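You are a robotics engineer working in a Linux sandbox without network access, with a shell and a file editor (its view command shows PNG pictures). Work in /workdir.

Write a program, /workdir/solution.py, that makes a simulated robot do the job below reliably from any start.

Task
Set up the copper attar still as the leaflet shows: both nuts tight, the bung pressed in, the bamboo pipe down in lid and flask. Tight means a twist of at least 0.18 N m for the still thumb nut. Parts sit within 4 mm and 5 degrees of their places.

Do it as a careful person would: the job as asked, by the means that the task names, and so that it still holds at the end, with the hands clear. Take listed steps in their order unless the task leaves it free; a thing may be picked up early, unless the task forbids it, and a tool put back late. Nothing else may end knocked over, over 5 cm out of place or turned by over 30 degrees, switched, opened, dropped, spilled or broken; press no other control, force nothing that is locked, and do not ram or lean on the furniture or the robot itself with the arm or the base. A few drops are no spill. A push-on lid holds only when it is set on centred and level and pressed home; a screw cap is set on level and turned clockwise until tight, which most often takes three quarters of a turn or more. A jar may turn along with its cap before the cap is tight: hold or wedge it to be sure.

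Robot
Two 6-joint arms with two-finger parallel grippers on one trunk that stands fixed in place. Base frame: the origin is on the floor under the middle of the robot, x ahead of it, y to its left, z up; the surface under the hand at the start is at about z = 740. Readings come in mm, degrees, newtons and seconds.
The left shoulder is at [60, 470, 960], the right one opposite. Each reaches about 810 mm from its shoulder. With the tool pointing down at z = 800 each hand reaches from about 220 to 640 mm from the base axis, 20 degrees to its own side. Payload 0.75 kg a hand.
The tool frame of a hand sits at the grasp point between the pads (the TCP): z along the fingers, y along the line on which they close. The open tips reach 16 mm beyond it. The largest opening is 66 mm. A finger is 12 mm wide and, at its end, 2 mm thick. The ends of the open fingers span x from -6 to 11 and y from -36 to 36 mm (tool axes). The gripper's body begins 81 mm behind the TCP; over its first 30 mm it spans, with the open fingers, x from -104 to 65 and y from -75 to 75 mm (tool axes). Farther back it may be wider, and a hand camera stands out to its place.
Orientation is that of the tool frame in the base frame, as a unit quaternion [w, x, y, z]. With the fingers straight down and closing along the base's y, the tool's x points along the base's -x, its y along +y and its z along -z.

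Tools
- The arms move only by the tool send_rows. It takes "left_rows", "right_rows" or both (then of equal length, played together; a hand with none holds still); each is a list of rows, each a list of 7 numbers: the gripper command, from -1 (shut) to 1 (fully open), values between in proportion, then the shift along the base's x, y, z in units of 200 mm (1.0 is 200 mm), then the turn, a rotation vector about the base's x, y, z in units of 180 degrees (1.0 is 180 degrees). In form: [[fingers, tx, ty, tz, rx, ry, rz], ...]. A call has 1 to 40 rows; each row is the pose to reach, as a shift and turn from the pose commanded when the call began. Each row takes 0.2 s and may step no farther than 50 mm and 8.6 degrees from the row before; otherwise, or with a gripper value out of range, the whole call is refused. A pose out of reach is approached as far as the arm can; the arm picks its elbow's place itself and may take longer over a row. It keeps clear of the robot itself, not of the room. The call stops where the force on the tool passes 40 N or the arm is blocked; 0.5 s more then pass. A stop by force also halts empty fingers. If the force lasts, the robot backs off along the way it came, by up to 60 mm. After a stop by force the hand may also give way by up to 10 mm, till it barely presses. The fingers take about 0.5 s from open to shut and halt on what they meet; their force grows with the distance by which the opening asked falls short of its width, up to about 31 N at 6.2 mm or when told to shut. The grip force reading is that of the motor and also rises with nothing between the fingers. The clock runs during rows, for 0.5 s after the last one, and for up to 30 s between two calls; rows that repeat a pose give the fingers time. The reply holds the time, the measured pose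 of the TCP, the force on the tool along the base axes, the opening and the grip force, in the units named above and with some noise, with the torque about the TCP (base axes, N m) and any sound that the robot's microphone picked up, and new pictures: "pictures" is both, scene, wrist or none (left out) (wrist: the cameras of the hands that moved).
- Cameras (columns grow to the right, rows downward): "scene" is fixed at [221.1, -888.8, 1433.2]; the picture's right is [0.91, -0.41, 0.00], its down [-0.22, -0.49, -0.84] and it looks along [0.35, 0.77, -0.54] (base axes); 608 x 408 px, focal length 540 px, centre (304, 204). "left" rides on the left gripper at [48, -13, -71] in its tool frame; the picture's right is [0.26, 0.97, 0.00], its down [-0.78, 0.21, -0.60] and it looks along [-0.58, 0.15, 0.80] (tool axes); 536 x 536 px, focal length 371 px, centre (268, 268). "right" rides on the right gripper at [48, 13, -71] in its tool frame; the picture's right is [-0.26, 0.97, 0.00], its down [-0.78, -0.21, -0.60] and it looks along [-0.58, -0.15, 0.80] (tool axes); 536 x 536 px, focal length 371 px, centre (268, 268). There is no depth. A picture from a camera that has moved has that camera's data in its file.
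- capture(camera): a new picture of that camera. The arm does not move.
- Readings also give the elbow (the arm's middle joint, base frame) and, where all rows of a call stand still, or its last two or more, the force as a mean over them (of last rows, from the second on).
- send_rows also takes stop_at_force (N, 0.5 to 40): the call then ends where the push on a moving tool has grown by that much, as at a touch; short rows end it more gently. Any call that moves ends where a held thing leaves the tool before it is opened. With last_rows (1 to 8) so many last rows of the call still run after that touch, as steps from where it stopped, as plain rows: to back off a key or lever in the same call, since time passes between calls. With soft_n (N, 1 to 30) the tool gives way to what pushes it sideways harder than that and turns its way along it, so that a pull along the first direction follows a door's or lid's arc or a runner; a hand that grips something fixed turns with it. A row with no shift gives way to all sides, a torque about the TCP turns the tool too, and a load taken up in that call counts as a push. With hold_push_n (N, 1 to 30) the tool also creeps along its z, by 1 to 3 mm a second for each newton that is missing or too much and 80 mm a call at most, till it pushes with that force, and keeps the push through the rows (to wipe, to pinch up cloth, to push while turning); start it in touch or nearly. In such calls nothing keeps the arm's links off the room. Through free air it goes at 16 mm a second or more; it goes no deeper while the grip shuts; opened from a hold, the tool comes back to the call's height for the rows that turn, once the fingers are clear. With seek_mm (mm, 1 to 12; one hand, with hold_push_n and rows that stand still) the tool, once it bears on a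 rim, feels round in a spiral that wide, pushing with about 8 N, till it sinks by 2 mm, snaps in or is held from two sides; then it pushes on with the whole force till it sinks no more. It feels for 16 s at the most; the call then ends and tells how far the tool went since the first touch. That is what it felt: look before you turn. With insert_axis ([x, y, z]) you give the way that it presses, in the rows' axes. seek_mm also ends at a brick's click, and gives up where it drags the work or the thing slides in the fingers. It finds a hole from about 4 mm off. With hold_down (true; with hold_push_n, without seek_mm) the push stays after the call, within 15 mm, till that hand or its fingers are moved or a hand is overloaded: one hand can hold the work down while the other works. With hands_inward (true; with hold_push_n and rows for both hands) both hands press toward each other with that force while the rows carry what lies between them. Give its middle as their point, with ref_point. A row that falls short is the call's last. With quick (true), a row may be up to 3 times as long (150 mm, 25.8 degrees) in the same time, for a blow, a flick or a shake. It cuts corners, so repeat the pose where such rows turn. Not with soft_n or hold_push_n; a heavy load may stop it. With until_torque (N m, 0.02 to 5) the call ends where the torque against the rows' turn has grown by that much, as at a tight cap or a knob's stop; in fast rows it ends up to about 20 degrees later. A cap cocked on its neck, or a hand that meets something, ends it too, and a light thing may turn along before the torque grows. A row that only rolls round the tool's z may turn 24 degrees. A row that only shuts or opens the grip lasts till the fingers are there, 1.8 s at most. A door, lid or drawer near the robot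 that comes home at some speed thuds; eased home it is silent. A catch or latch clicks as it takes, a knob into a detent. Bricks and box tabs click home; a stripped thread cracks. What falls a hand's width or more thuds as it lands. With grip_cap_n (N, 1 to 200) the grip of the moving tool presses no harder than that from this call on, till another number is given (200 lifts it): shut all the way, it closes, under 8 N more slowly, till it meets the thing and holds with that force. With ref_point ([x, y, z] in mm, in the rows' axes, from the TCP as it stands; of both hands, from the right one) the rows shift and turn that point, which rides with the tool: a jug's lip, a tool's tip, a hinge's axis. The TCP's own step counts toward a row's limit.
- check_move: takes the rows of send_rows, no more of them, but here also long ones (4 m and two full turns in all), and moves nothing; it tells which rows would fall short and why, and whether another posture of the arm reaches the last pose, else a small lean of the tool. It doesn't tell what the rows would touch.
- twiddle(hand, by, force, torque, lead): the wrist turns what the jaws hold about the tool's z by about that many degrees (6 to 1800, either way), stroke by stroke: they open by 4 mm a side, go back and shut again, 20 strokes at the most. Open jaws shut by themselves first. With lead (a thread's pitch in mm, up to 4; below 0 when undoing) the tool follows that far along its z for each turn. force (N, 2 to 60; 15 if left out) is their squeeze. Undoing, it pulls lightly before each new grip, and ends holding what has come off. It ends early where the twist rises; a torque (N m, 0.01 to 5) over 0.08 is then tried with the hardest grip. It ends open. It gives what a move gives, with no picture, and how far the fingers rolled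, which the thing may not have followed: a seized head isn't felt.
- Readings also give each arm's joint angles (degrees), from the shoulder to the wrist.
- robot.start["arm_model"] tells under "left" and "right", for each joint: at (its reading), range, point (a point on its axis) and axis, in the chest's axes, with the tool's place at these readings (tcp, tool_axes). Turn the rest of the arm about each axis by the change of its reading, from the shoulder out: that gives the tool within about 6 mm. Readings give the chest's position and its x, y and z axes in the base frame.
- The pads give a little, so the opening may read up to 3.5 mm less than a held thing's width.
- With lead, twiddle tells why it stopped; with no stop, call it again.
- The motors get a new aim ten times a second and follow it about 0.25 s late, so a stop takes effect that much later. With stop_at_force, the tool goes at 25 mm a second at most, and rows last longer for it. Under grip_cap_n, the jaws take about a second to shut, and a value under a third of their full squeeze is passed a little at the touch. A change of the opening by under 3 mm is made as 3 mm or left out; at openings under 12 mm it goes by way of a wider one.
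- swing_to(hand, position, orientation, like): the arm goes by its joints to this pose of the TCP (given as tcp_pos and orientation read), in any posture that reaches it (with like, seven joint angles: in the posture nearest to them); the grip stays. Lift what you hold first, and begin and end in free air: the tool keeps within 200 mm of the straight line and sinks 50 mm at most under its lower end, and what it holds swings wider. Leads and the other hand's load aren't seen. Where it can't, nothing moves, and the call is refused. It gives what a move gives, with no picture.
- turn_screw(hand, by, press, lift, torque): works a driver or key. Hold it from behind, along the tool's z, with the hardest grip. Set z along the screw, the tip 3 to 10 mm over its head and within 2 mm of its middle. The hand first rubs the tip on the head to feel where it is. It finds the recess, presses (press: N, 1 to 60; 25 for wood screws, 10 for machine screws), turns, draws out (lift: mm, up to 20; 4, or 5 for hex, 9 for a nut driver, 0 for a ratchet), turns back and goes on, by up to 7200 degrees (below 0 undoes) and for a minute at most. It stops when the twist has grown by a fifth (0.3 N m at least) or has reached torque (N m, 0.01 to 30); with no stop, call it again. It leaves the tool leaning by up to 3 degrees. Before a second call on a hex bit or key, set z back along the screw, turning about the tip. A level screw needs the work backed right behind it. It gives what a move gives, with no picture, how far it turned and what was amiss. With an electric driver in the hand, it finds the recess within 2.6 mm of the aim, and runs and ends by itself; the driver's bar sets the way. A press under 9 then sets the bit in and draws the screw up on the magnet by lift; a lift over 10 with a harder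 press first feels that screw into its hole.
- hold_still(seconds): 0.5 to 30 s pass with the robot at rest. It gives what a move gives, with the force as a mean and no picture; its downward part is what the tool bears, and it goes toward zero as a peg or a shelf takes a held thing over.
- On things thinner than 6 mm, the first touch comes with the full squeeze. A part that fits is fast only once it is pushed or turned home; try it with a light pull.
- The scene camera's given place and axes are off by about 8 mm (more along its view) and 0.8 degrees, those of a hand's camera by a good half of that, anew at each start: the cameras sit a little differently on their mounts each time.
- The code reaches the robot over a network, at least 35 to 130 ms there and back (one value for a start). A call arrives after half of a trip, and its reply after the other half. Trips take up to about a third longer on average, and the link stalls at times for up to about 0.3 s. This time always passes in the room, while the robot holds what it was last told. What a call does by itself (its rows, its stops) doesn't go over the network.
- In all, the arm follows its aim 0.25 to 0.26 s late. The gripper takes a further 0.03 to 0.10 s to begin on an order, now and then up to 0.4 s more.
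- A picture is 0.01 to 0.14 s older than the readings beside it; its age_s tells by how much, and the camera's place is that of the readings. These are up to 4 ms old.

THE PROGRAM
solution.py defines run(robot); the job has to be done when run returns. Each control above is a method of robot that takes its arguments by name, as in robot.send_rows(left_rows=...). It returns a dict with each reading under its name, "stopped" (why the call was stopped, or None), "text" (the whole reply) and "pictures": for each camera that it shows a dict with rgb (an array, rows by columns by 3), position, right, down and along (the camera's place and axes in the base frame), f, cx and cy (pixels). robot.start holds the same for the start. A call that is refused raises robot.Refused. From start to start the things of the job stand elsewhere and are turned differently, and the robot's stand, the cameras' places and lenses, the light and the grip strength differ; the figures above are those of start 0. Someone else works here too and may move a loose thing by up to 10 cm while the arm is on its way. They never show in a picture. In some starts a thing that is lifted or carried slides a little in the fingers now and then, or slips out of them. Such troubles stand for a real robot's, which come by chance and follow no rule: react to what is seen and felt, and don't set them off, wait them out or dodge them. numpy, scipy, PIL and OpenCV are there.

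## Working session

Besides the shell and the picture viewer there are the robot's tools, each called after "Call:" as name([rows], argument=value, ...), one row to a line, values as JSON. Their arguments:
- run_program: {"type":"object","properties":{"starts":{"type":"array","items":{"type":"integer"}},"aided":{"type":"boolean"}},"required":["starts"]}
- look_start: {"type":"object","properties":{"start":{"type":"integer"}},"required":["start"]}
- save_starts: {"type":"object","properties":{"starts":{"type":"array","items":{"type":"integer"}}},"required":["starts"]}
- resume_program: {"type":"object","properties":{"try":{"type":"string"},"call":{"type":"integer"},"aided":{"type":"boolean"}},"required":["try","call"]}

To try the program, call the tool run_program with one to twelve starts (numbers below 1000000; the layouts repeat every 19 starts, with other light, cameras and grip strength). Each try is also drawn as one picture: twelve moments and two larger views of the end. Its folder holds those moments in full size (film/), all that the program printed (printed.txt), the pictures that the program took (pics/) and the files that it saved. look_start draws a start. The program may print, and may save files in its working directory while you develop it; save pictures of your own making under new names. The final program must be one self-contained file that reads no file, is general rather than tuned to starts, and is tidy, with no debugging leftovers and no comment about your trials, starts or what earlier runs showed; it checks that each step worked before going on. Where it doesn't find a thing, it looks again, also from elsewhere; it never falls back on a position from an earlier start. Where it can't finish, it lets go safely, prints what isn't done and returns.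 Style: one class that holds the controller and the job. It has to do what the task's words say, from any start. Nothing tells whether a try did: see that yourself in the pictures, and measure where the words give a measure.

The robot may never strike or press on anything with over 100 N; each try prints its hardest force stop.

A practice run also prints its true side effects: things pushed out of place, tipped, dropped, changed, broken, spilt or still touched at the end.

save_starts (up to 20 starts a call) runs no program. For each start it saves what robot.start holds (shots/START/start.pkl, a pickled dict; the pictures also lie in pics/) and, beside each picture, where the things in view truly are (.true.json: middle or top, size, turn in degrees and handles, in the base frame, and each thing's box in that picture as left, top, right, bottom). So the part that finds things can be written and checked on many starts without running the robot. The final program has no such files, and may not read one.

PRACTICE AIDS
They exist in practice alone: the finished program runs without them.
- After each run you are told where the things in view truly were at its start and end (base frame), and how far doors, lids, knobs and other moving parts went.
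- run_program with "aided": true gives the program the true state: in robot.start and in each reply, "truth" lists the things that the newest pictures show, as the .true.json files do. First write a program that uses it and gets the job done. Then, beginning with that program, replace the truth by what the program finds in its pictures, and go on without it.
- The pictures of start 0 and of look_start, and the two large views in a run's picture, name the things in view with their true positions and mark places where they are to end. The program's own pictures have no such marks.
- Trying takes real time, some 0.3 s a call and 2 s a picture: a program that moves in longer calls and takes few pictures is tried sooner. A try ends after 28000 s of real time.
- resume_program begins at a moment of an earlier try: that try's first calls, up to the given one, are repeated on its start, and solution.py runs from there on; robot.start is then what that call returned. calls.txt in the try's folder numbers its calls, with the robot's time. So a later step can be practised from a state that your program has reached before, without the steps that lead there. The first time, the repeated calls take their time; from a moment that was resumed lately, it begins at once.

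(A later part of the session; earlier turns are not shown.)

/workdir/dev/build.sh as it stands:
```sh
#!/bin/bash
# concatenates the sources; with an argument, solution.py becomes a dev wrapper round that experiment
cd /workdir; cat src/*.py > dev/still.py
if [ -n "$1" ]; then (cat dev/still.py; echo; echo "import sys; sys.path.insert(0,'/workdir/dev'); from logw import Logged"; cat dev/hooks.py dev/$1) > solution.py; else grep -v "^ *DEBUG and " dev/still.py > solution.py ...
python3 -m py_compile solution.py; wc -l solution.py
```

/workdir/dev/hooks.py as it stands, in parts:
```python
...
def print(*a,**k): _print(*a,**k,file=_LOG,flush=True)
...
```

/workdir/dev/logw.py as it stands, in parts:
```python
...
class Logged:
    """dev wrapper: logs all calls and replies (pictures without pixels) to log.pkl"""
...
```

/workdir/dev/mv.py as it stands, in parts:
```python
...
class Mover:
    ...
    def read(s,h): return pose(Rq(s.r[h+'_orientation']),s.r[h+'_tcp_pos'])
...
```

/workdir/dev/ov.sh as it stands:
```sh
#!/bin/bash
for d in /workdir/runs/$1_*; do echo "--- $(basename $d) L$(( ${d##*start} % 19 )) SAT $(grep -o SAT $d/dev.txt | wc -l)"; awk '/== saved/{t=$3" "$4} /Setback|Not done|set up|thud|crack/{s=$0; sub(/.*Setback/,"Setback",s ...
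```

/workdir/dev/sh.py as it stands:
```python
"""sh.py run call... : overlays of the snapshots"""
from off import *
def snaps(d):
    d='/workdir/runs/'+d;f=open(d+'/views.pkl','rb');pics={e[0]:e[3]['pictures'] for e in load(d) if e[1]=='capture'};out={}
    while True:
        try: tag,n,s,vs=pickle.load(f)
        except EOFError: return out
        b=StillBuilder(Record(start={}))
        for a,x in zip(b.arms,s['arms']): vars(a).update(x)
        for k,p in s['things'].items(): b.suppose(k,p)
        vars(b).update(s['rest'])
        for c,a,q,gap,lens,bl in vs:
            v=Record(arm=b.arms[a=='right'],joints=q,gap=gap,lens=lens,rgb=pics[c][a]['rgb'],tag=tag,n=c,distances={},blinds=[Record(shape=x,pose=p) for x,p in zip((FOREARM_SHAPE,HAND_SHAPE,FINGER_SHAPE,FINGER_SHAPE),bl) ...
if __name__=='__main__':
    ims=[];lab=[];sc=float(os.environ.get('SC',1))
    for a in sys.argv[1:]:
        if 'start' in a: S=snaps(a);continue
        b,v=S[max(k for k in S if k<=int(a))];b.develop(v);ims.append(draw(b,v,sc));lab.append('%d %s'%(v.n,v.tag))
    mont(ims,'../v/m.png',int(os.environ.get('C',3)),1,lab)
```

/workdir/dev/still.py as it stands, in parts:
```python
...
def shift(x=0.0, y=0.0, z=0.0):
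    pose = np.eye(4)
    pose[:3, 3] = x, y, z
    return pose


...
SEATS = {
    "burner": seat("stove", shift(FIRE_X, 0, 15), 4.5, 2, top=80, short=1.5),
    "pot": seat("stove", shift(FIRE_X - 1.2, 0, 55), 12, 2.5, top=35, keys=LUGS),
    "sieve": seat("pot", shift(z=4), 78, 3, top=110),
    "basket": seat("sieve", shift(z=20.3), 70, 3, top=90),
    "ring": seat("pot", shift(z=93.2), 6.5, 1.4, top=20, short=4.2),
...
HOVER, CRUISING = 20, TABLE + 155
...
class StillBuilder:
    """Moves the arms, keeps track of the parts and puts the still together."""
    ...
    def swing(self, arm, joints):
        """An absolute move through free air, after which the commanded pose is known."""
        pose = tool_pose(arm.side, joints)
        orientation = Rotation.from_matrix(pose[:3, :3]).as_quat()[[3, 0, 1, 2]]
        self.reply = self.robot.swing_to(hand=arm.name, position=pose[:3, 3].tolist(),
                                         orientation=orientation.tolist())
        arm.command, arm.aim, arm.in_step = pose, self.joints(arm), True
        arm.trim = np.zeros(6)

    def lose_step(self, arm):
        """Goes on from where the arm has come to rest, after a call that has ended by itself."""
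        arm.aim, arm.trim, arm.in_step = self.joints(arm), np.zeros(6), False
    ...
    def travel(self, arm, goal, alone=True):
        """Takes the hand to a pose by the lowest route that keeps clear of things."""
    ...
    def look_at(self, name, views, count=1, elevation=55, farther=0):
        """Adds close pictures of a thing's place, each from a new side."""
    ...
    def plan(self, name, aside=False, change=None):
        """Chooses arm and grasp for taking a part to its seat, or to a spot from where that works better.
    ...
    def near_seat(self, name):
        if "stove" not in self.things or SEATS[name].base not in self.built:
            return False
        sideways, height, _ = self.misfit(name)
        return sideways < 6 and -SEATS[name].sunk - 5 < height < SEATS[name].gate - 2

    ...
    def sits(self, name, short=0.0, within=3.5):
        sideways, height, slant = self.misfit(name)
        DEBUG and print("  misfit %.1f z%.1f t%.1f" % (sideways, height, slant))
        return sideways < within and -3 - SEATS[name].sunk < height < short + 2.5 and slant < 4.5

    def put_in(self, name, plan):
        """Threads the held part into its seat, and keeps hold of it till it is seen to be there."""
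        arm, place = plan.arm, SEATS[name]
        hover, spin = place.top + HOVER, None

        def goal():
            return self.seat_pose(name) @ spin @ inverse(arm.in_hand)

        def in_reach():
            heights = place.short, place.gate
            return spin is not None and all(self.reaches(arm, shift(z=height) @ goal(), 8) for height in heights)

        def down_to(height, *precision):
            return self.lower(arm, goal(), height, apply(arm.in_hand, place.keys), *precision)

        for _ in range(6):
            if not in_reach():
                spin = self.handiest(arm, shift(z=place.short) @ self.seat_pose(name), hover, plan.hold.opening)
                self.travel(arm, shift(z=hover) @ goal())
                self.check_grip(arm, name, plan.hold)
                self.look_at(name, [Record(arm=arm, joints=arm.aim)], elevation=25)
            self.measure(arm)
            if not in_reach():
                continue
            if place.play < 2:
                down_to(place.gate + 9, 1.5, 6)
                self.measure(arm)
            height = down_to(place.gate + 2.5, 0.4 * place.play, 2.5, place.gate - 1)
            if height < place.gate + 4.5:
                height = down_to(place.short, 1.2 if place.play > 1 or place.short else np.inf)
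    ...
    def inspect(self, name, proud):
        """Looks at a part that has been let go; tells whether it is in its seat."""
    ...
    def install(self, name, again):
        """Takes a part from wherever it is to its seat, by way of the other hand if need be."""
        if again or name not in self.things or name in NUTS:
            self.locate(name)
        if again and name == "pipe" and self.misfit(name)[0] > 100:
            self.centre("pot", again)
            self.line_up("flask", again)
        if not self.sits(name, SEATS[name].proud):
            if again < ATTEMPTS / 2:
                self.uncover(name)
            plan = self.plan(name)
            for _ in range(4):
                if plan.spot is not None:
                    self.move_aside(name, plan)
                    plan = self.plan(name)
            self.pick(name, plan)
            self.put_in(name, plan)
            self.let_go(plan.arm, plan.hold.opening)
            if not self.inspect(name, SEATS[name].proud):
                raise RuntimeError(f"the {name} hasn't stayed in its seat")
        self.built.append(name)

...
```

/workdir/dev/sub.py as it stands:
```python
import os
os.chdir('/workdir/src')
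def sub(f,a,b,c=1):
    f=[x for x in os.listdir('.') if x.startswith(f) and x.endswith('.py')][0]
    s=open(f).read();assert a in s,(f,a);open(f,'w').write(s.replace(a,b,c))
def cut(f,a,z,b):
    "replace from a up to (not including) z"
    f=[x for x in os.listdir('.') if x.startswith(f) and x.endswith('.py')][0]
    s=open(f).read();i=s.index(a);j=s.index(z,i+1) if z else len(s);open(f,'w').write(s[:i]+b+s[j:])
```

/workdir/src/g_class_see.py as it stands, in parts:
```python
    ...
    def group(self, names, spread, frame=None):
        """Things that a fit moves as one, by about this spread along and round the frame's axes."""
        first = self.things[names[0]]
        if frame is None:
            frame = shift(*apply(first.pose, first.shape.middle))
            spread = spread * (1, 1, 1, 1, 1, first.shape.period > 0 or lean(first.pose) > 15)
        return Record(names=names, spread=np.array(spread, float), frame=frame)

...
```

View /workdir/v/m.png

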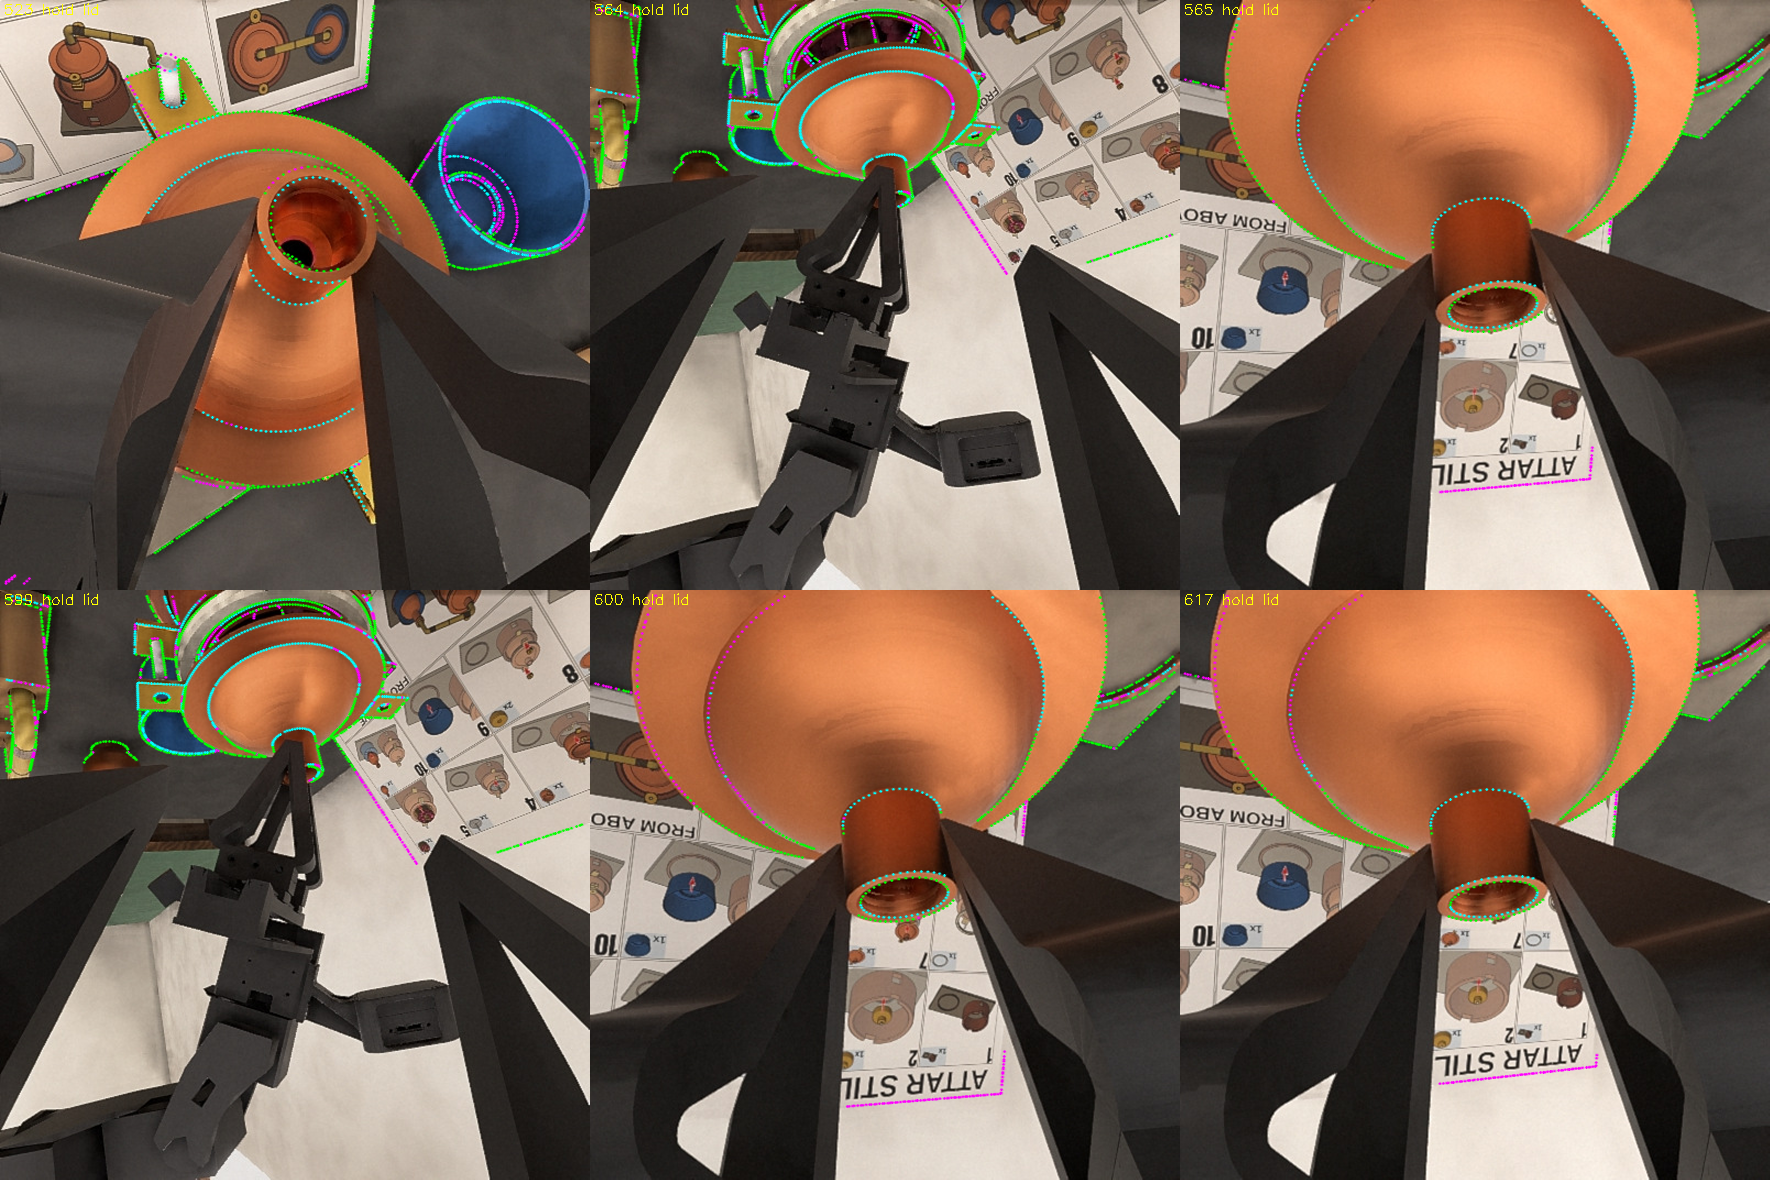

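```bash
cd /workdir; python3 - <<'E'
import re,glob,collections
C=collections.defaultdict(collections.Counter)
for f in sorted(glob.glob('runs/05[3-8]_start*/dev.txt')):
    for seg in open(f).read().split('== saved ')[1:]:
        if seg.startswith('insta_'):
            n=len(re.findall(r'hold#\d+ \([^)]*\)\n  misfit',seg));name=seg[6:seg.index(' call')];C[name][n]+=1
            if n>2: print(f,name,n)
for k,v in C.items(): print(k,sorted(v.items()))
E
```

```text
runs/055_start114/dev.txt bung 3
runs/055_start121/dev.txt basket 3
runs/058_start167/dev.txt lid 7
burner [(0, 1), (1, 34)]
pot [(1, 32), (2, 2)]
sieve [(1, 33), (2, 1)]
basket [(1, 33), (3, 1)]
ring [(0, 2), (1, 30), (2, 2)]
lid [(1, 28), (2, 3), (7, 1)]
nut 1 [(1, 32)]
nut 2 [(1, 31)]
tub [(1, 29)]
flask [(1, 28), (2, 1)]
bung [(1, 27), (2, 1), (3, 1)]
pipe [(1, 27), (2, 2)]
```

```bash
cd /workdir/dev; python3 - <<'E'
from sub import *
sub('h','''        """Threads the held part into its seat, and keeps hold of it till it is seen to be there."""
        arm, place = plan.arm, SEATS[name]
        hover, spin = place.top + HOVER, None
''','''        """Threads the held part into its seat, and keeps hold of it till it is seen to be there.

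        The other hand's camera watches, from a new side for each try.
        """
        arm, place = plan.arm, SEATS[name]
        hover, spin, views = place.top + HOVER, None, []
''')
sub('h','''                self.look_at(name, [Record(arm=arm, joints=arm.aim)], elevation=25)
''','''                views = self.look_at(name, [Record(arm=arm, joints=arm.aim), *views[1:]], elevation=25)
''')
sub('h','''            arm.trim = np.zeros(6)
            if not arm.in_step:
                self.travel(arm, shift(z=hover) @ goal(), alone=False)
''','''            spin = None
''')
sub('i','''        if not self.sits(name, SEATS[name].proud):
            if again <''','''        if not (self.near_seat(name) and self.inspect(name, SEATS[name].proud)):
            if again <''')
E
cd /workdir; python3 - <<'E'
import sys; sys.path.insert(0,'dev')
from still import *
for n,s in SEATS.items(): print(n,'sits: %.1f..%.1f'%(-3-s.sunk,s.proud+2.5),'near: %.1f..%.1f'%(-s.sunk-5,s.gate-2))
E
```

```text
burner sits: -3.0..2.5 near: -5.0..2.5
pot sits: -3.0..2.5 near: -5.0..10.0
sieve sits: -3.0..2.5 near: -5.0..76.0
basket sits: -3.0..2.5 near: -5.0..68.0
ring sits: -3.0..2.5 near: -5.0..4.5
lid sits: -3.0..2.5 near: -5.0..18.0
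nut 1 sits: -3.0..11.5 near: -5.0..15.0
nut 2 sits: -3.0..11.5 near: -5.0..15.0
tub sits: -3.0..2.5 near: -5.0..5.0
flask sits: -3.0..2.5 near: -5.0..4.5
bung sits: -3.0..8.5 near: -5.0..10.0
pipe sits: -7.5..2.5 near: -9.5..20.0
```

```bash
cd /workdir; cat > dev/x_retry.py <<'E'
def run(robot):
    b=StillBuilder(Logged(robot));done=set();S=b.sits;I=b.inspect
    def sits(name,*a):
        r=S(name,*a)
        if any(x.held==name for x in b.arms) and name not in done:
            done.add(name);print(' FORCED RETRY');return False
        return r
    def inspect(name,*a):
        if (name,1) not in done:
            done.add((name,1));return False
        return I(name,*a)
    b.sits=sits;b.inspect=inspect;b.run()
E
bash dev/build.sh x_retry.py; cd dev; timeout 500 python3 fake.py | tail -5
```

```text
2236 solution.py
install pipe
The still is set up.
nudge tub
nudge lid
924
```

Call:
run_program(starts=[167,168,169,170])

```text
start 167: the program crashed; ended at 0 s after 0 calls; force stops 0; side effects: none; picture: runs/059_start167/film.png
truly, at the start (base frame, mm): clay stove middle [526.0, 7.0, 787.0], turned 95.0 degrees; spirit burner middle [457.0, 406.0, 757.0], turned -103.0 degrees; still pot middle [538.0, 269.0, 800.0], turned -91.0 degrees; steam sieve middle [649.0, 452.0, 785.0], turned -5.0 degrees; petal basket middle [472.0, 541.0, 770.0], turned 1.0 degrees; sealing ring middle [306.0, 81.0, 744.0], turned -96.0 degrees; still lid middle [300.0, 302.0, 766.0], turned -1.0 degrees; cooling tub middle [555.0, -292.0, 772.0], turned -93.0 degrees; receiver flask middle [490.0, -470.0, 802.0], turned 160.0 degrees; bamboo pipe middle [384.0, -332.0, 811.0], turned -95.0 degrees; still thumb nut middle [263.0, -131.0, 748.0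], turned 170.0 degrees; still thumb nut middle [242.0, 107.0, 751.0], turned 105.0 degrees; cork bung middle [386.0, -124.0, 752.0], turned -108.0 degrees; nut holder middle [310.0, -65.0, 750.0], turned -90.0 degrees; pipe holder middle [384.0, -332.0, 782.0], turned -95.0 degrees
truly, at the end (base frame, mm): clay stove middle [526.0, 7.0, 787.0], turned 95.0 degrees; spirit burner middle [457.0, 406.0, 757.0], turned -103.0 degrees; still pot middle [538.0, 269.0, 800.0], turned -91.0 degrees; steam sieve middle [649.0, 452.0, 785.0], turned -5.0 degrees; petal basket middle [472.0, 541.0, 770.0], turned 1.0 degrees; sealing ring middle [306.0, 81.0, 744.0], turned -96.0 degrees; still lid middle [300.0, 302.0, 766.0], turned -1.0 degrees; cooling tub middle [555.0, -292.0, 772.0], turned -93.0 degrees; receiver flask middle [490.0, -470.0, 802.0], turned 160.0 degrees; bamboo pipe middle [384.0, -332.0, 811.0], turned -95.0 degrees; still thumb nut middle [263.0, -131.0, 748.0], turned 170.0 degrees; still thumb nut middle [242.0, 107.0, 751.0], turned 105.0 degrees; cork bung middle [386.0, -124.0, 752.0], turned -108.0 degrees; nut holder middle [310.0, -65.0, 750.0], turned -90.0 degrees; pipe holder middle [384.0, -332.0, 782.0], turned -95.0 degrees
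Traceback (most recent call last):
  File "solution.py", line 2236, in run
    b.sits=sits;b.inspect=inspect;b.run()
                                  ~~~~~^^
  File "solution.py", line 2140, in run
    while steps and self.persist(*steps[0]):
                    ~~~~~~~~~~~~^^^^^^^^^^^
  File "solution.py", line 2212, in _p
    save(b,tag);r=_persist(b,step,name)
    ~~~~^^^^^^^
  File "solution.py", line 2165, in save
    _pk.dump(_state(b),open('state_%s.pkl'%tag,'wb'));print('\n== saved',tag,'call',b.robot.n,'t=%d'%b.reply['time_s'],'cpu %d'%_t.process_time())
    ~~~~~~~~^^^^^^^^^^^^^^^^^^^^^^^^^^^^^^^^^^^^^^^^^
AttributeError: Can't get local object 'run.<locals>.sits'

start 168: the program crashed; ended at 0 s after 0 calls; force stops 0; side effects: none; picture: runs/059_start168/film.png
truly, at the start (base frame, mm): clay stove middle [475.0, -6.0, 787.0], turned -88.0 degrees; spirit burner middle [314.0, 450.0, 757.0], turned 23.0 degrees; still pot middle [523.0, 286.0, 800.0], turned 92.0 degrees; steam sieve middle [698.0, 450.0, 785.0], turned 102.0 degrees; petal basket middle [501.0, 523.0, 770.0], turned -158.0 degrees; sealing ring middle [303.0, 89.0, 744.0], turned -85.0 degrees; still lid middle [319.0, 298.0, 766.0], turned -12.0 degrees; cooling tub middle [488.0, -265.0, 772.0], turned -100.0 degrees; receiver flask middle [659.0, -377.0, 802.0], turned 144.0 degrees; bamboo pipe middle [309.0, -324.0, 811.0], turned -92.0 degrees; still thumb nut middle [246.0, -193.0, 748.0], turned 156.0 degrees; still thumb nut middle [238.0, 112.0, 751.0], turned 100.0 degrees; cork bung middle [373.0, -343.0, 752.0], turned -8.0 degrees; nut holder middle [310.0, -65.0, 750.0], turned -90.0 degrees; pipe holder middle [309.0, -324.0, 782.0],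 turned -92.0 degrees
truly, at the end (base frame, mm): clay stove middle [475.0, -6.0, 787.0], turned -88.0 degrees; spirit burner middle [314.0, 450.0, 757.0], turned 23.0 degrees; still pot middle [523.0, 286.0, 800.0], turned 92.0 degrees; steam sieve middle [698.0, 450.0, 785.0], turned 102.0 degrees; petal basket middle [501.0, 523.0, 770.0], turned -158.0 degrees; sealing ring middle [303.0, 89.0, 744.0], turned -85.0 degrees; still lid middle [319.0, 298.0, 766.0], turned -12.0 degrees; cooling tub middle [488.0, -265.0, 772.0], turned -100.0 degrees; receiver flask middle [659.0, -377.0, 802.0], turned 144.0 degrees; bamboo pipe middle [309.0, -324.0, 811.0], turned -92.0 degrees; still thumb nut middle [246.0, -193.0, 748.0], turned 156.0 degrees; still thumb nut middle [238.0, 112.0, 751.0], turned 100.0 degrees; cork bung middle [373.0, -343.0, 752.0], turned -8.0 degrees; nut holder middle [310.0, -65.0, 750.0], turned -90.0 degrees; pipe holder middle [309.0, -324.0, 782.0], turned -92.0 degrees
Traceback (most recent call last):
  File "solution.py", line 2236, in run
    b.sits=sits;b.inspect=inspect;b.run()
                                  ~~~~~^^
  File "solution.py", line 2140, in run
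    while steps and self.persist(*steps[0]):
                    ~~~~~~~~~~~~^^^^^^^^^^^
  File "solution.py", line 2212, in _p
    save(b,tag);r=_persist(b,step,name)
    ~~~~^^^^^^^
  File "solution.py", line 2165, in save
    _pk.dump(_state(b),open('state_%s.pkl'%tag,'wb'));print('\n== saved',tag,'call',b.robot.n,'t=%d'%b.reply['time_s'],'cpu %d'%_t.process_time())
    ~~~~~~~~^^^^^^^^^^^^^^^^^^^^^^^^^^^^^^^^^^^^^^^^^
AttributeError: Can't get local object 'run.<locals>.sits'

start 169: the program crashed; ended at 0 s after 0 calls; force stops 0; side effects: none; picture: runs/059_start169/film.png
truly, at the start (base frame, mm): clay stove middle [435.0, -110.0, 787.0], turned -89.0 degrees; spirit burner middle [210.0, 352.0, 757.0], turned 104.0 degrees; still pot middle [438.0, 213.0, 800.0], turned -5.0 degrees; steam sieve middle [442.0, 413.0, 785.0], turned -86.0 degrees; petal basket middle [312.0, 394.0, 770.0], turned 70.0 degrees; sealing ring middle [256.0, 4.0, 744.0], turned -86.0 degrees; still lid middle [262.0, 195.0, 766.0], turned 11.0 degrees; cooling tub middle [538.0, -406.0, 772.0], turned 87.0 degrees; receiver flask middle [460.0, -564.0, 802.0], turned -59.0 degrees; bamboo pipe middle [328.0, -440.0, 811.0], turned -94.0 degrees; still thumb nut middle [264.0, -361.0, 748.0], turned -157.0 degrees; still thumb nut middle [410.0, -345.0, 748.0], turned -161.0 degrees; cork bung middle [412.0, -431.0, 752.0], turned 47.0 degrees; nut holder middle [260.0, -165.0, 750.0], turned -90.0 degrees; leaflet middle [667.0, -11.0, 873.0], turned -94.0 degrees; pipe holder middle [328.0, -440.0, 782.0], turned -94.0 degrees
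truly, at the end (base frame, mm): clay stove middle [435.0, -110.0, 787.0], turned -89.0 degrees; spirit burner middle [210.0, 352.0, 757.0], turned 104.0 degrees; still pot middle [438.0, 213.0, 800.0], turned -5.0 degrees; steam sieve middle [442.0, 413.0, 785.0], turned -86.0 degrees; petal basket middle [312.0, 394.0, 770.0], turned 70.0 degrees; sealing ring middle [256.0, 4.0, 744.0], turned -86.0 degrees; still lid middle [262.0, 195.0, 766.0], turned 11.0 degrees; cooling tub middle [538.0, -406.0, 772.0], turned 87.0 degrees; receiver flask middle [460.0, -564.0, 802.0], turned -59.0 degrees; bamboo pipe middle [328.0, -440.0, 811.0], turned -94.0 degrees; still thumb nut middle [264.0, -361.0, 748.0], turned -157.0 degrees; still thumb nut middle [410.0, -345.0, 748.0], turned -161.0 degrees; cork bung middle [412.0, -431.0, 752.0], turned 47.0 degrees; nut holder middle [260.0, -165.0, 750.0], turned -90.0 degrees; leaflet middle [667.0, -11.0, 873.0], turned -94.0 degrees; pipe holder middle [328.0, -440.0, 782.0], turned -94.0 degrees
Traceback (most recent call last):
  File "solution.py", line 2236, in run
    b.sits=sits;b.inspect=inspect;b.run()
                                  ~~~~~^^
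  File "solution.py", line 2140, in run
    while steps and self.persist(*steps[0]):
                    ~~~~~~~~~~~~^^^^^^^^^^^
  File "solution.py", line 2212, in _p
    save(b,tag);r=_persist(b,step,name)
    ~~~~^^^^^^^
  File "solution.py", line 2165, in save
    _pk.dump(_state(b),open('state_%s.pkl'%tag,'wb'));print('\n== saved',tag,'call',b.robot.n,'t=%d'%b.reply['time_s'],'cpu %d'%_t.process_time())
    ~~~~~~~~^^^^^^^^^^^^^^^^^^^^^^^^^^^^^^^^^^^^^^^^^
AttributeError: Can't get local object 'run.<locals>.sits'

start 170: the program crashed; ended at 0 s after 0 calls; force stops 0; side effects: none; picture: runs/059_start170/film.png
truly, at the start (base frame, mm): clay stove middle [605.0, 53.0, 787.0], turned -93.0 degrees; spirit burner middle [422.0, 466.0, 757.0], turned -167.0 degrees; still pot middle [632.0, 330.0, 800.0], turned -92.0 degrees; steam sieve middle [761.0, 488.0, 785.0], turned -11.0 degrees; petal basket middle [521.0, 484.0, 770.0], turned 90.0 degrees; sealing ring middle [401.0, 129.0, 744.0], turned -94.0 degrees; still lid middle [425.0, 306.0, 766.0], turned 4.0 degrees; cooling tub middle [680.0, -224.0, 772.0], turned 10.0 degrees; receiver flask middle [604.0, -442.0, 802.0], turned 14.0 degrees; bamboo pipe middle [402.0, -293.0, 811.0], turned -73.0 degrees; still thumb nut middle [350.0, 19.0, 748.0], turned -71.0 degrees; still thumb nut middle [533.0, -222.0, 748.0], turned -177.0 degrees; cork bung middle [400.0, -136.0, 752.0], turned 1.0 degrees; nut holder middle [410.0, -15.0, 750.0], turned -90.0 degrees; pipe holder middle [402.0, -293.0, 782.0], turned -73.0 degrees
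truly, at the end (base frame, mm): clay stove middle [605.0, 53.0, 787.0], turned -93.0 degrees; spirit burner middle [422.0, 466.0, 757.0], turned -167.0 degrees; still pot middle [632.0, 330.0, 800.0], turned -92.0 degrees; steam sieve middle [761.0, 488.0, 785.0], turned -11.0 degrees; petal basket middle [521.0, 484.0, 770.0], turned 90.0 degrees; sealing ring middle [401.0, 129.0, 744.0], turned -94.0 degrees; still lid middle [425.0, 306.0, 766.0], turned 4.0 degrees; cooling tub middle [680.0, -224.0, 772.0], turned 10.0 degrees; receiver flask middle [604.0, -442.0, 802.0], turned 14.0 degrees; bamboo pipe middle [402.0, -293.0, 811.0], turned -73.0 degrees; still thumb nut middle [350.0, 19.0, 748.0], turned -71.0 degrees; still thumb nut middle [533.0, -222.0, 748.0], turned -177.0 degrees; cork bung middle [400.0, -136.0, 752.0], turned 1.0 degrees; nut holder middle [410.0, -15.0, 750.0], turned -90.0 degrees; pipe holder middle [402.0, -293.0, 782.0], turned -73.0 degrees
Traceback (most recent call last):
  File "solution.py", line 2236, in run
    b.sits=sits;b.inspect=inspect;b.run()
                                  ~~~~~^^
  File "solution.py", line 2140, in run
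    while steps and self.persist(*steps[0]):
                    ~~~~~~~~~~~~^^^^^^^^^^^
  File "solution.py", line 2212, in _p
    save(b,tag);r=_persist(b,step,name)
    ~~~~^^^^^^^
  File "solution.py", line 2165, in save
    _pk.dump(_state(b),open('state_%s.pkl'%tag,'wb'));print('\n== saved',tag,'call',b.robot.n,'t=%d'%b.reply['time_s'],'cpu %d'%_t.process_time())
    ~~~~~~~~^^^^^^^^^^^^^^^^^^^^^^^^^^^^^^^^^^^^^^^^^
AttributeError: Can't get local object 'run.<locals>.sits'
```

```bash
cd /workdir; cat > dev/x_retry.py <<'E'
_done=set();_S=StillBuilder.sits;_I=StillBuilder.inspect
def _sits(b,name,*a):
    r=_S(b,name,*a)
    if any(x.held==name for x in b.arms) and name not in _done:
        _done.add(name);print(' FORCED RETRY');return False
    return r
def _inspect(b,name,*a):
    if (name,1) not in _done:
        _done.add((name,1));return False
    return _I(b,name,*a)
StillBuilder.sits=_sits;StillBuilder.inspect=_inspect
def run(robot):
    StillBuilder(Logged(robot)).run()
E
bash dev/build.sh x_retry.py
```

```text
2237 solution.py
```

Call:
run_program(starts=[167,168,169,170])

```text
start 167: the program ran to its end; ended at 1084 s after 468 calls; force stops 0; side effects: none; picture: runs/060_start167/film.png
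truly, at the start (base frame, mm): clay stove middle [526.0, 7.0, 787.0], turned 95.0 degrees; spirit burner middle [457.0, 406.0, 757.0], turned -103.0 degrees; still pot middle [538.0, 269.0, 800.0], turned -91.0 degrees; steam sieve middle [649.0, 452.0, 785.0], turned -5.0 degrees; petal basket middle [472.0, 541.0, 770.0], turned 1.0 degrees; sealing ring middle [306.0, 81.0, 744.0], turned -96.0 degrees; still lid middle [300.0, 302.0, 766.0], turned -1.0 degrees; cooling tub middle [555.0, -292.0, 772.0], turned -93.0 degrees; receiver flask middle [490.0, -470.0, 802.0], turned 160.0 degrees; bamboo pipe middle [384.0, -332.0, 811.0], turned -95.0 degrees; still thumb nut middle [263.0, -131.0, 748.0], turned 170.0 degrees; still thumb nut middle [242.0, 107.0, 751.0], turned 105.0 degrees; cork bung middle [386.0, -124.0, 752.0], turned -108.0 degrees; nut holder middle [310.0, -65.0, 750.0], turned -90.0 degrees; pipe holder middle [384.0, -332.0, 782.0], turned -95.0 degrees
truly, at the end (base frame, mm): clay stove middle [526.0, 7.0, 787.0], turned 95.0 degrees; spirit burner middle [568.0, -54.0, 770.0], turned -169.0 degrees; still pot middle [538.0, 269.0, 800.0], turned -91.0 degrees; steam sieve middle [649.0, 452.0, 785.0], turned -5.0 degrees; petal basket middle [472.0, 541.0, 770.0], turned 1.0 degrees; sealing ring middle [306.0, 81.0, 744.0], turned -96.0 degrees; still lid middle [300.0, 302.0, 766.0], turned -1.0 degrees; cooling tub middle [555.0, -292.0, 772.0], turned -93.0 degrees; receiver flask middle [490.0, -470.0, 802.0], turned 160.0 degrees; bamboo pipe middle [384.0, -332.0, 811.0], turned -95.0 degrees; still thumb nut middle [242.0, 107.0, 751.0], turned 105.0 degrees; pipe holder middle [384.0, -332.0, 782.0], turned -95.0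 degrees

start 168: the program ran to its end; ended at 2799 s after 1545 calls; force stops 0; side effects: none; picture: runs/060_start168/film.png
truly, at the start (base frame, mm): clay stove middle [475.0, -6.0, 787.0], turned -88.0 degrees; spirit burner middle [314.0, 450.0, 757.0], turned 23.0 degrees; still pot middle [523.0, 286.0, 800.0], turned 92.0 degrees; steam sieve middle [698.0, 450.0, 785.0], turned 102.0 degrees; petal basket middle [501.0, 523.0, 770.0], turned -158.0 degrees; sealing ring middle [303.0, 89.0, 744.0], turned -85.0 degrees; still lid middle [319.0, 298.0, 766.0], turned -12.0 degrees; cooling tub middle [488.0, -265.0, 772.0], turned -100.0 degrees; receiver flask middle [659.0, -377.0, 802.0], turned 144.0 degrees; bamboo pipe middle [309.0, -324.0, 811.0], turned -92.0 degrees; still thumb nut middle [246.0, -193.0, 748.0], turned 156.0 degrees; still thumb nut middle [238.0, 112.0, 751.0], turned 100.0 degrees; cork bung middle [373.0, -343.0, 752.0], turned -8.0 degrees; nut holder middle [310.0, -65.0, 750.0], turned -90.0 degrees; pipe holder middle [309.0, -324.0, 782.0], turned -92.0 degrees
truly, at the end (base frame, mm): clay stove middle [476.0, -7.0, 787.0], turned -88.0 degrees; still pot middle [471.0, 79.0, 855.0], turned 93.0 degrees; sealing ring middle [471.0, 78.0, 893.0], turned -26.0 degrees; still lid middle [473.0, 79.0, 923.0], turned 93.0 degrees; cooling tub middle [479.0, -98.0, 787.0], turned 167.0 degrees; receiver flask middle [480.0, -98.0, 822.0], turned -175.0 degrees; bamboo pipe middle [477.0, -10.0, 930.0], turned -88.0 degrees; still thumb nut middle [399.0, 75.0, 908.0], turned -62.0 degrees; cork bung middle [480.0, -98.0, 884.0], turned -88.0 degrees; pipe holder middle [308.0, -324.0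, 782.0], turned -92.0 degrees

start 169: the program ran to its end; ended at 1304 s after 523 calls; force stops 0; side effects: none; picture: runs/060_start169/film.png
truly, at the start (base frame, mm): clay stove middle [435.0, -110.0, 787.0], turned -89.0 degrees; spirit burner middle [210.0, 352.0, 757.0], turned 104.0 degrees; still pot middle [438.0, 213.0, 800.0], turned -5.0 degrees; steam sieve middle [442.0, 413.0, 785.0], turned -86.0 degrees; petal basket middle [312.0, 394.0, 770.0], turned 70.0 degrees; sealing ring middle [256.0, 4.0, 744.0], turned -86.0 degrees; still lid middle [262.0, 195.0, 766.0], turned 11.0 degrees; cooling tub middle [538.0, -406.0, 772.0], turned 87.0 degrees; receiver flask middle [460.0, -564.0, 802.0], turned -59.0 degrees; bamboo pipe middle [328.0, -440.0, 811.0], turned -94.0 degrees; still thumb nut middle [264.0, -361.0, 748.0], turned -157.0 degrees; still thumb nut middle [410.0, -345.0, 748.0], turned -161.0 degrees; cork bung middle [412.0, -431.0, 752.0], turned 47.0 degrees; nut holder middle [260.0, -165.0, 750.0], turned -90.0 degrees; leaflet middle [667.0, -11.0, 873.0], turned -94.0 degrees; pipe holder middle [328.0, -440.0, 782.0], turned -94.0 degrees
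truly, at the end (base frame, mm): clay stove middle [435.0, -110.0, 787.0], turned -89.0 degrees; spirit burner middle [433.0, -24.0, 772.0], turned -109.0 degrees; still pot middle [423.0, 219.0, 801.0], turned -9.0 degrees; steam sieve middle [442.0, 413.0, 785.0], turned -86.0 degrees; petal basket middle [312.0, 394.0, 770.0], turned 70.0 degrees; sealing ring middle [256.0, 4.0, 744.0], turned -86.0 degrees; still lid middle [318.0, 231.0, 766.0], turned 11.0 degrees; cooling tub middle [538.0, -406.0, 772.0], turned 87.0 degrees; receiver flask middle [460.0, -564.0, 802.0], turned -59.0 degrees; bamboo pipe middle [328.0, -440.0, 811.0], turned -94.0 degrees; still thumb nut middle [264.0, -361.0, 748.0], turned -157.0 degrees; still thumb nut middle [410.0, -345.0, 748.0], turned -161.0 degrees; cork bung middle [412.0, -431.0, 752.0], turned 47.0 degrees; pipe holder middle [328.0, -440.0, 782.0], turned -94.0 degrees

start 170: the program ran to its end; ended at 3494 s after 2041 calls; force stops 0; side effects: none; picture: runs/060_start170/film.png
truly, at the start (base frame, mm): clay stove middle [605.0, 53.0, 787.0], turned -93.0 degrees; spirit burner middle [422.0, 466.0, 757.0], turned -167.0 degrees; still pot middle [632.0, 330.0, 800.0], turned -92.0 degrees; steam sieve middle [761.0, 488.0, 785.0], turned -11.0 degrees; petal basket middle [521.0, 484.0, 770.0], turned 90.0 degrees; sealing ring middle [401.0, 129.0, 744.0], turned -94.0 degrees; still lid middle [425.0, 306.0, 766.0], turned 4.0 degrees; cooling tub middle [680.0, -224.0, 772.0], turned 10.0 degrees; receiver flask middle [604.0, -442.0, 802.0], turned 14.0 degrees; bamboo pipe middle [402.0, -293.0, 811.0], turned -73.0 degrees; still thumb nut middle [350.0, 19.0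, 748.0], turned -71.0 degrees; still thumb nut middle [533.0, -222.0, 748.0], turned -177.0 degrees; cork bung middle [400.0, -136.0, 752.0], turned 1.0 degrees; nut holder middle [410.0, -15.0, 750.0], turned -90.0 degrees; pipe holder middle [402.0, -293.0, 782.0], turned -73.0 degrees
truly, at the end (base frame, mm): clay stove middle [606.0, 53.0, 787.0], turned -93.0 degrees; still pot middle [610.0, 138.0, 855.0], turned -95.0 degrees; sealing ring middle [609.0, 136.0, 893.0], turned -30.0 degrees; still lid middle [609.0, 139.0, 923.0], turned -95.0 degrees; cooling tub middle [600.0, -37.0, 787.0], turned 22.0 degrees; receiver flask middle [601.0, -38.0, 822.0], turned 93.0 degrees; bamboo pipe middle [606.0, 50.0, 930.0], turned -92.0 degrees; still thumb nut middle [682.0, 131.0, 908.0], turned -72.0 degrees; still thumb nut middle [537.0, 145.0, 908.0], turned -146.0 degrees; cork bung middle [601.0, -38.0, 884.0], turned 80.0 degrees; pipe holder middle [401.0, -293.0, 782.0], turned -73.0 degrees
```

```bash
cd /workdir; cut -c1-330 runs/060_start167/dev.txt | head -70
```

```text
== saved get_r_parts call 0 t=0 cpu 0
{'nut 1': '(255,105,745)', 'nut 2': '(270,-132,740)'} ['nut']

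== saved insta_burner call 62 t=112 cpu 34
 plan burner left cost 12.9 tilt 4 w 17 at (463,406,740) lean 0 via(382,0)
  confirm#65 0.90 32.7/0.5 16.1/0.3 10.2/0.7 7.8/0.7 6.5/0.7 |  confirm#71 0.92 2.1/0.5 0.9/0.4 -0.3/0.5 |  gap 16.5
  burner [0.83, 0.84]  hold#78 (-0.3,-0.4,-0.4,0.3,1.2,1.3)
 21.7/1.2 10.9/0.1 7.7/1.4 3.4/1.0 | 0.4/0.4 0.3/0.4!5 | plan burner right cost 7.1 tilt 16 w 17 at (382,0,740) lean 0 
  confirm#96 0.93 33.5/1.2 18.0/1.2 10.0/0.8 7.6/1.3 6.2/1.2 |  confirm#102 0.93 2.9/1.0 0.2/1.2 -0.3/0.6 |  gap 16.5
Setback: the right arm stopped: stopped in row 19 (right hand): the held thing left the tool; the commanded pose is now the measured one.
  burner [0.17, 0.28, 0.27]  close#119 burner False 0.33
  find burner True (351.0,-288.4,768.0) lean 139
  burner [0.08, 0.27, 0.35]  close#131 burner False 0.41
  find burner False  
Setback: the burner isn't to be seen.
  find burner False  
Setback: the burner isn't to be seen.
  find burner False  
Setback: the burner isn't to be seen.
  find burner False  
Setback: the burner isn't to be seen.
  find burner False  
Setback: the burner isn't to be seen.
  find burner False  
Setback: the burner isn't to be seen.
  find burner False  
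Setback: the burner isn't to be seen.
Not done: install burner, install pot, install sieve, install basket, install ring, install lid, install nut 1, install nut 2, clamp lid, centre pot, install tub, install flask, install bung, press home bung, line up flask, install pipe.
```

```bash
cd /workdir; sed -n '/saved insta_pot/,$p' runs/060_start169/dev.txt | cut -c1-330 | head -80; bash dev/ov.sh 060 | grep -A30 -E "start(168|170)" | grep -v "stayed in its seat" | cut -c1-170
```

```text
== saved insta_pot call 153 t=309 cpu 46
 plan pot left cost 2.8 tilt 9 w 15 at (434,214,740) lean 0 
  confirm#158 0.95 32.8/1.3 17.0/0.6 11.0/0.4 7.9/0.7 5.5/0.9 |  confirm#164 0.93 1.7/1.4 0.2/0.5 |  gap 14.5
Setback: the left arm stopped: stopped in row 9 (left hand): the held thing left the tool; the commanded pose is now the measured one.
  pot [0.29, 0.32, 0.42]  close#179 pot False 0.48
  find pot False  
  find pot False  
Setback: the pot isn't to be seen.
  find pot False  
Setback: the pot isn't to be seen.
  find pot False  
Setback: the pot isn't to be seen.
  find pot False  
Setback: the pot isn't to be seen.
  find pot False  
Setback: the pot isn't to be seen.
  find pot False  
Setback: the pot isn't to be seen.
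  find pot False  
Setback: the pot isn't to be seen.
Not done: install pot, install sieve, install basket, install ring, install lid, install nut 1, install nut 2, clamp lid, centre pot, install tub, install flask, install bung, press home bung, line up flask, install pipe.
--- 060_start168 L16 SAT 0
insta_pipe call: The still is set up.
--- 060_start169 L17 SAT 0
insta_pot call: Setback: the left arm stopped: stopped in row 9 (left hand): the held thing left the tool; the commanded pose is now the measured 
insta_pot call: Setback: the pot isn't to be seen.
insta_pot call: Setback: the pot isn't to be seen.
insta_pot call: Setback: the pot isn't to be seen.
insta_pot call: Setback: the pot isn't to be seen.
insta_pot call: Setback: the pot isn't to be seen.
insta_pot call: Setback: the pot isn't to be seen.
insta_pot call: Setback: the pot isn't to be seen.
insta_pot call: Not done: install pot, install sieve, install basket, install ring, install lid, install nut 1, install nut 2, clamp lid, centre p
--- 060_start170 L18 SAT 0
clamp_lid call: Setback: the nut 2 isn't where it was.
clamp_lid call: Setback: the left arm stopped: stopped in row 5 (left hand): the held thing left the tool; the commanded pose is now the measured 
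insta_flask call: Setback: the flask sits too awkwardly in the fingers.
insta_flask call: Setback: the flask sits too awkwardly in the fingers.
insta_flask call: Setback: the flask sits too awkwardly in the fingers.
insta_pipe call: The still is set up.
```

```bash
cd /workdir/dev; ls ../runs/060_start167/pics | tr '\n' ' ' | cut -c400-1200; echo; ls ../runs/060_start169/pics | tr '\n' ' ' | cut -c600-1400; C=3 SC=1 python3 sh.py 060_start167 116 119 131 060_start169 176 179
```

```text
.png 036_right.json 036_right.png 039_right.json 039_right.png 045_left.json 045_left.png 048_left.json 048_left.png 050_left.json 050_left.png 054_left.json 054_left.png 057_left.json 057_left.png 059_left.json 059_left.png 063_left.json 063_left.png 065_left.json 065_left.png 068_left.json 068_left.png 070_left.json 070_left.png 073_left.json 073_left.png 075_left.json 075_left.png 078_left.json 078_left.png 082_left.json 082_left.png 089_left.json 089_left.png 097_left.json 097_left.png 119_right.json 119_right.png 125_right.json 125_right.png 141_right.json 141_right.png 145_right.json 145_right.png 147_right.json 147_right.png 149_right.json 149_right.png 151_right.json 151_right.png 155_right.json 155_right.png 158_right.json 158_right.png 163_left.json 163_left.png 165_left.json 165_

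8_left.json 058_left.png 062_left.json 062_left.png 064_left.json 064_left.png 067_left.json 067_left.png 069_left.json 069_left.png 072_left.json 072_left.png 074_left.json 074_left.png 077_left.json 077_left.png 081_left.json 081_left.png 088_left.json 088_left.png 103_right.json 103_right.png 104_left.json 104_left.png 105_right.json 105_right.png 127_left.json 127_left.png 128_right.json 128_right.png 141_right.json 141_right.png 142_left.json 142_left.png 143_right.json 143_right.png 156_left.json 156_left.png 157_right.json 157_right.png 169_right.json 169_right.png 175_left.json 175_left.png 176_left.json 176_left.png 182_right.json 182_right.png 188_left.json 188_left.png 194_left.json 194_left.png 208_left.json 208_left.png 210_left.json 210_left.png 213_left.json 213_left.png 215_
```

View /workdir/v/m.png

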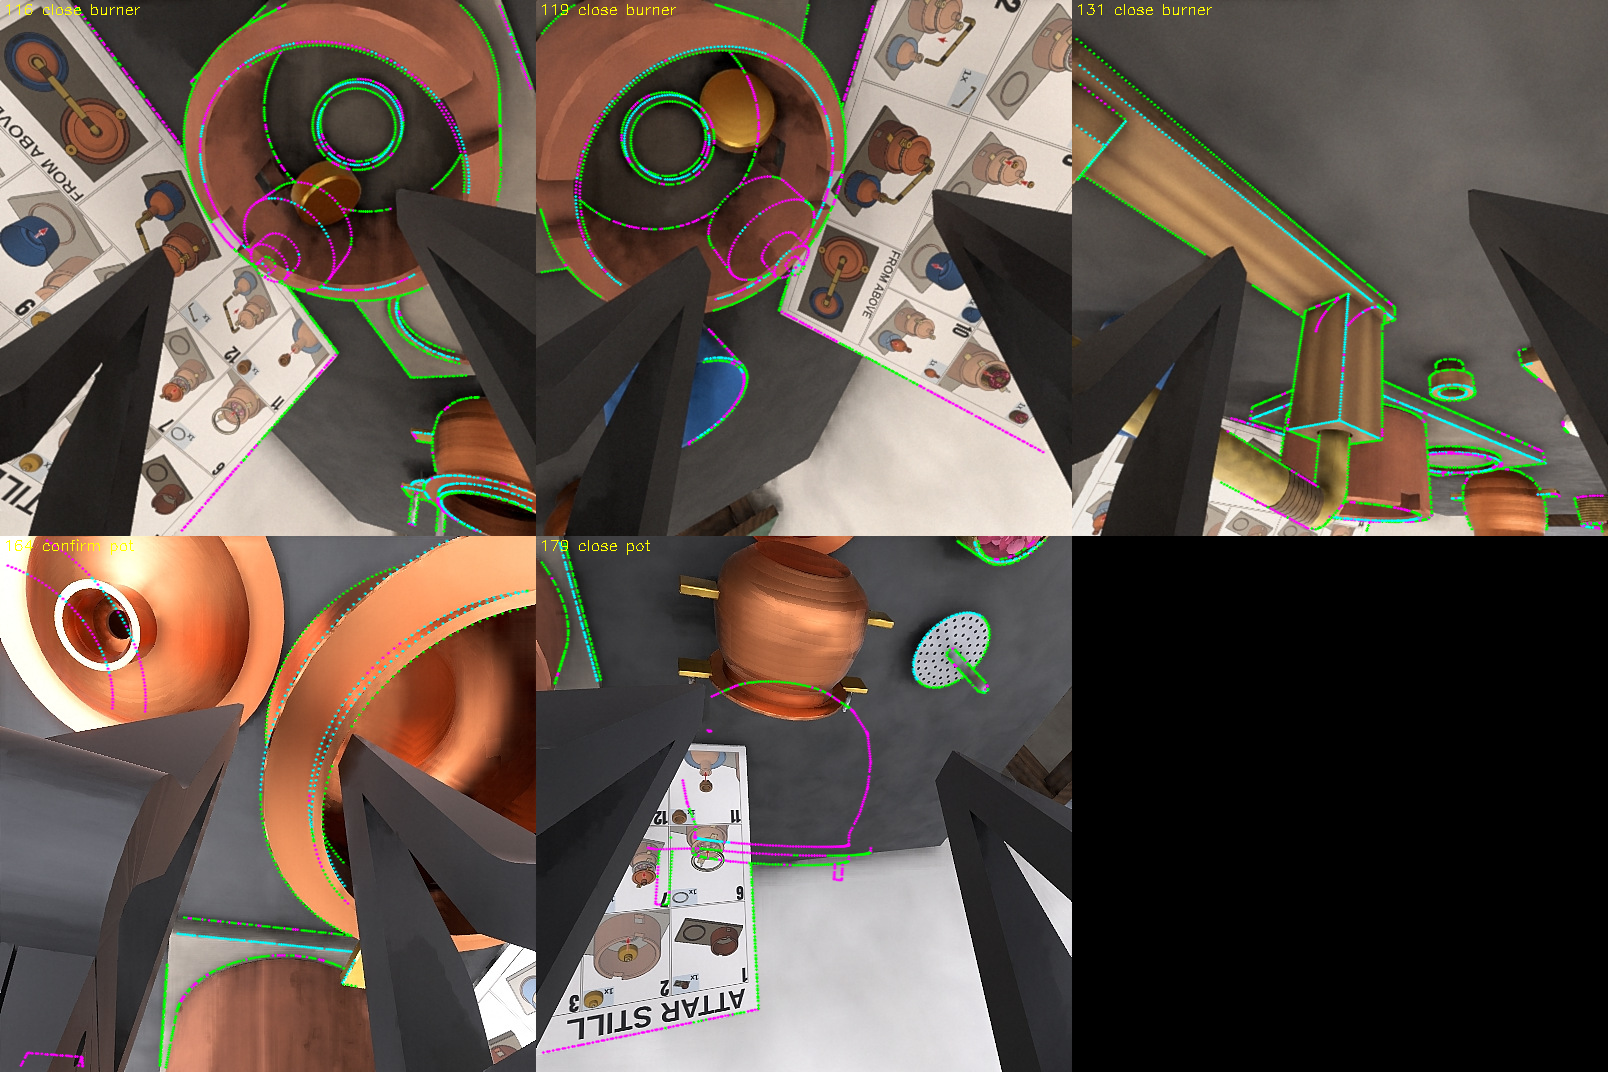

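```bash
cd /workdir; python3 - <<'E'
import re,glob,collections
C=collections.defaultdict(list);N=0
for f in sorted(glob.glob('runs/0[456]*_start*/dev.txt')):
    if int(f[5:8])<47: continue
    t=open(f).read();N+='get_r_parts call 0' in t
    for seg in t.split('== saved ')[1:]:
        for m in re.finditer(r"Setback: (the \w+ arm stopped[^\n]*left the tool|the [\w ]+ isn't in the fingers)",seg):
            name=seg[:seg.index(' call')];rest=seg[m.end():]
            k=re.search(r'find [\w ]+ True \(([^)]*)\) lean (\d+)',rest)
            C[name].append('%s%s%s'%(f[5:-8].replace('start',''),':'+k.group(2) if k else '',' FAIL' if 'Not done' in seg else ''))
print(N)
for k,v in C.items(): print(k,len(v),v)
E
grep -h "Setback" runs/057_*/printed.txt | cut -c1-90 | sort | uniq -c
```

```text
85
clamp_lid 19 ['047_0', '047_0', '049_56', '050_75', '050_75', '050_86', '052_103', '052_106', '053_100', '053_100', '053_113', '053_114 FAIL', '053_120', '055_124 FAIL', '055_124 FAIL', '055_124 FAIL', '055_124 FAIL', '055_124 FAIL', '060_170']
insta_pot 2 ['047_1:0', '060_169 FAIL']
insta_ring 5 ['047_1:0', '047_4', '050_71:0', '053_110', '053_72:173 FAIL']
insta_sieve 3 ['047_11:0', '050_67:129 FAIL', '050_67:129 FAIL']
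insta_basket 2 ['047_31', '050_94:0']
insta_nut 2 2 ['047_31:43', '052_97:0']
insta_nut 1 5 ['047_8 FAIL', '052_103:177', '053_114:0', '053_117 FAIL', '053_117 FAIL']
insta_lid 4 ['049_47:0', '052_97', '056_129:0', '058_174']
insta_tub 2 ['052_110', '058_166:0']
insta_burner 2 ['052_72:134', '060_167:139 FAIL']
insta_flask 2 ['052_72:107', '058_166']
insta_pipe 1 ['055_123']
      7 Setback: no grasp takes the nut 2 to its place.
      1 Setback: the bung doesn't go into its seat.
      1 Setback: the burner isn't where it was.
      1 Setback: the left arm stopped: stopped in row 5 (left hand): the held thing left the tool;
      1 Setback: the left arm stopped: stopped in row 8 (left hand): the held thing left the tool;
      1 Setback: the nut 1 isn't where it was.
      1 Setback: the nut 2 isn't in the fingers.
      1 Setback: the nut 2 isn't where it was.
      1 Setback: the pot doesn't go into its seat.
      1 Setback: the right arm stopped: stopped in row 9 (right hand): the held thing left the too
      1 Setback: the ring hasn't stayed in its seat.
```

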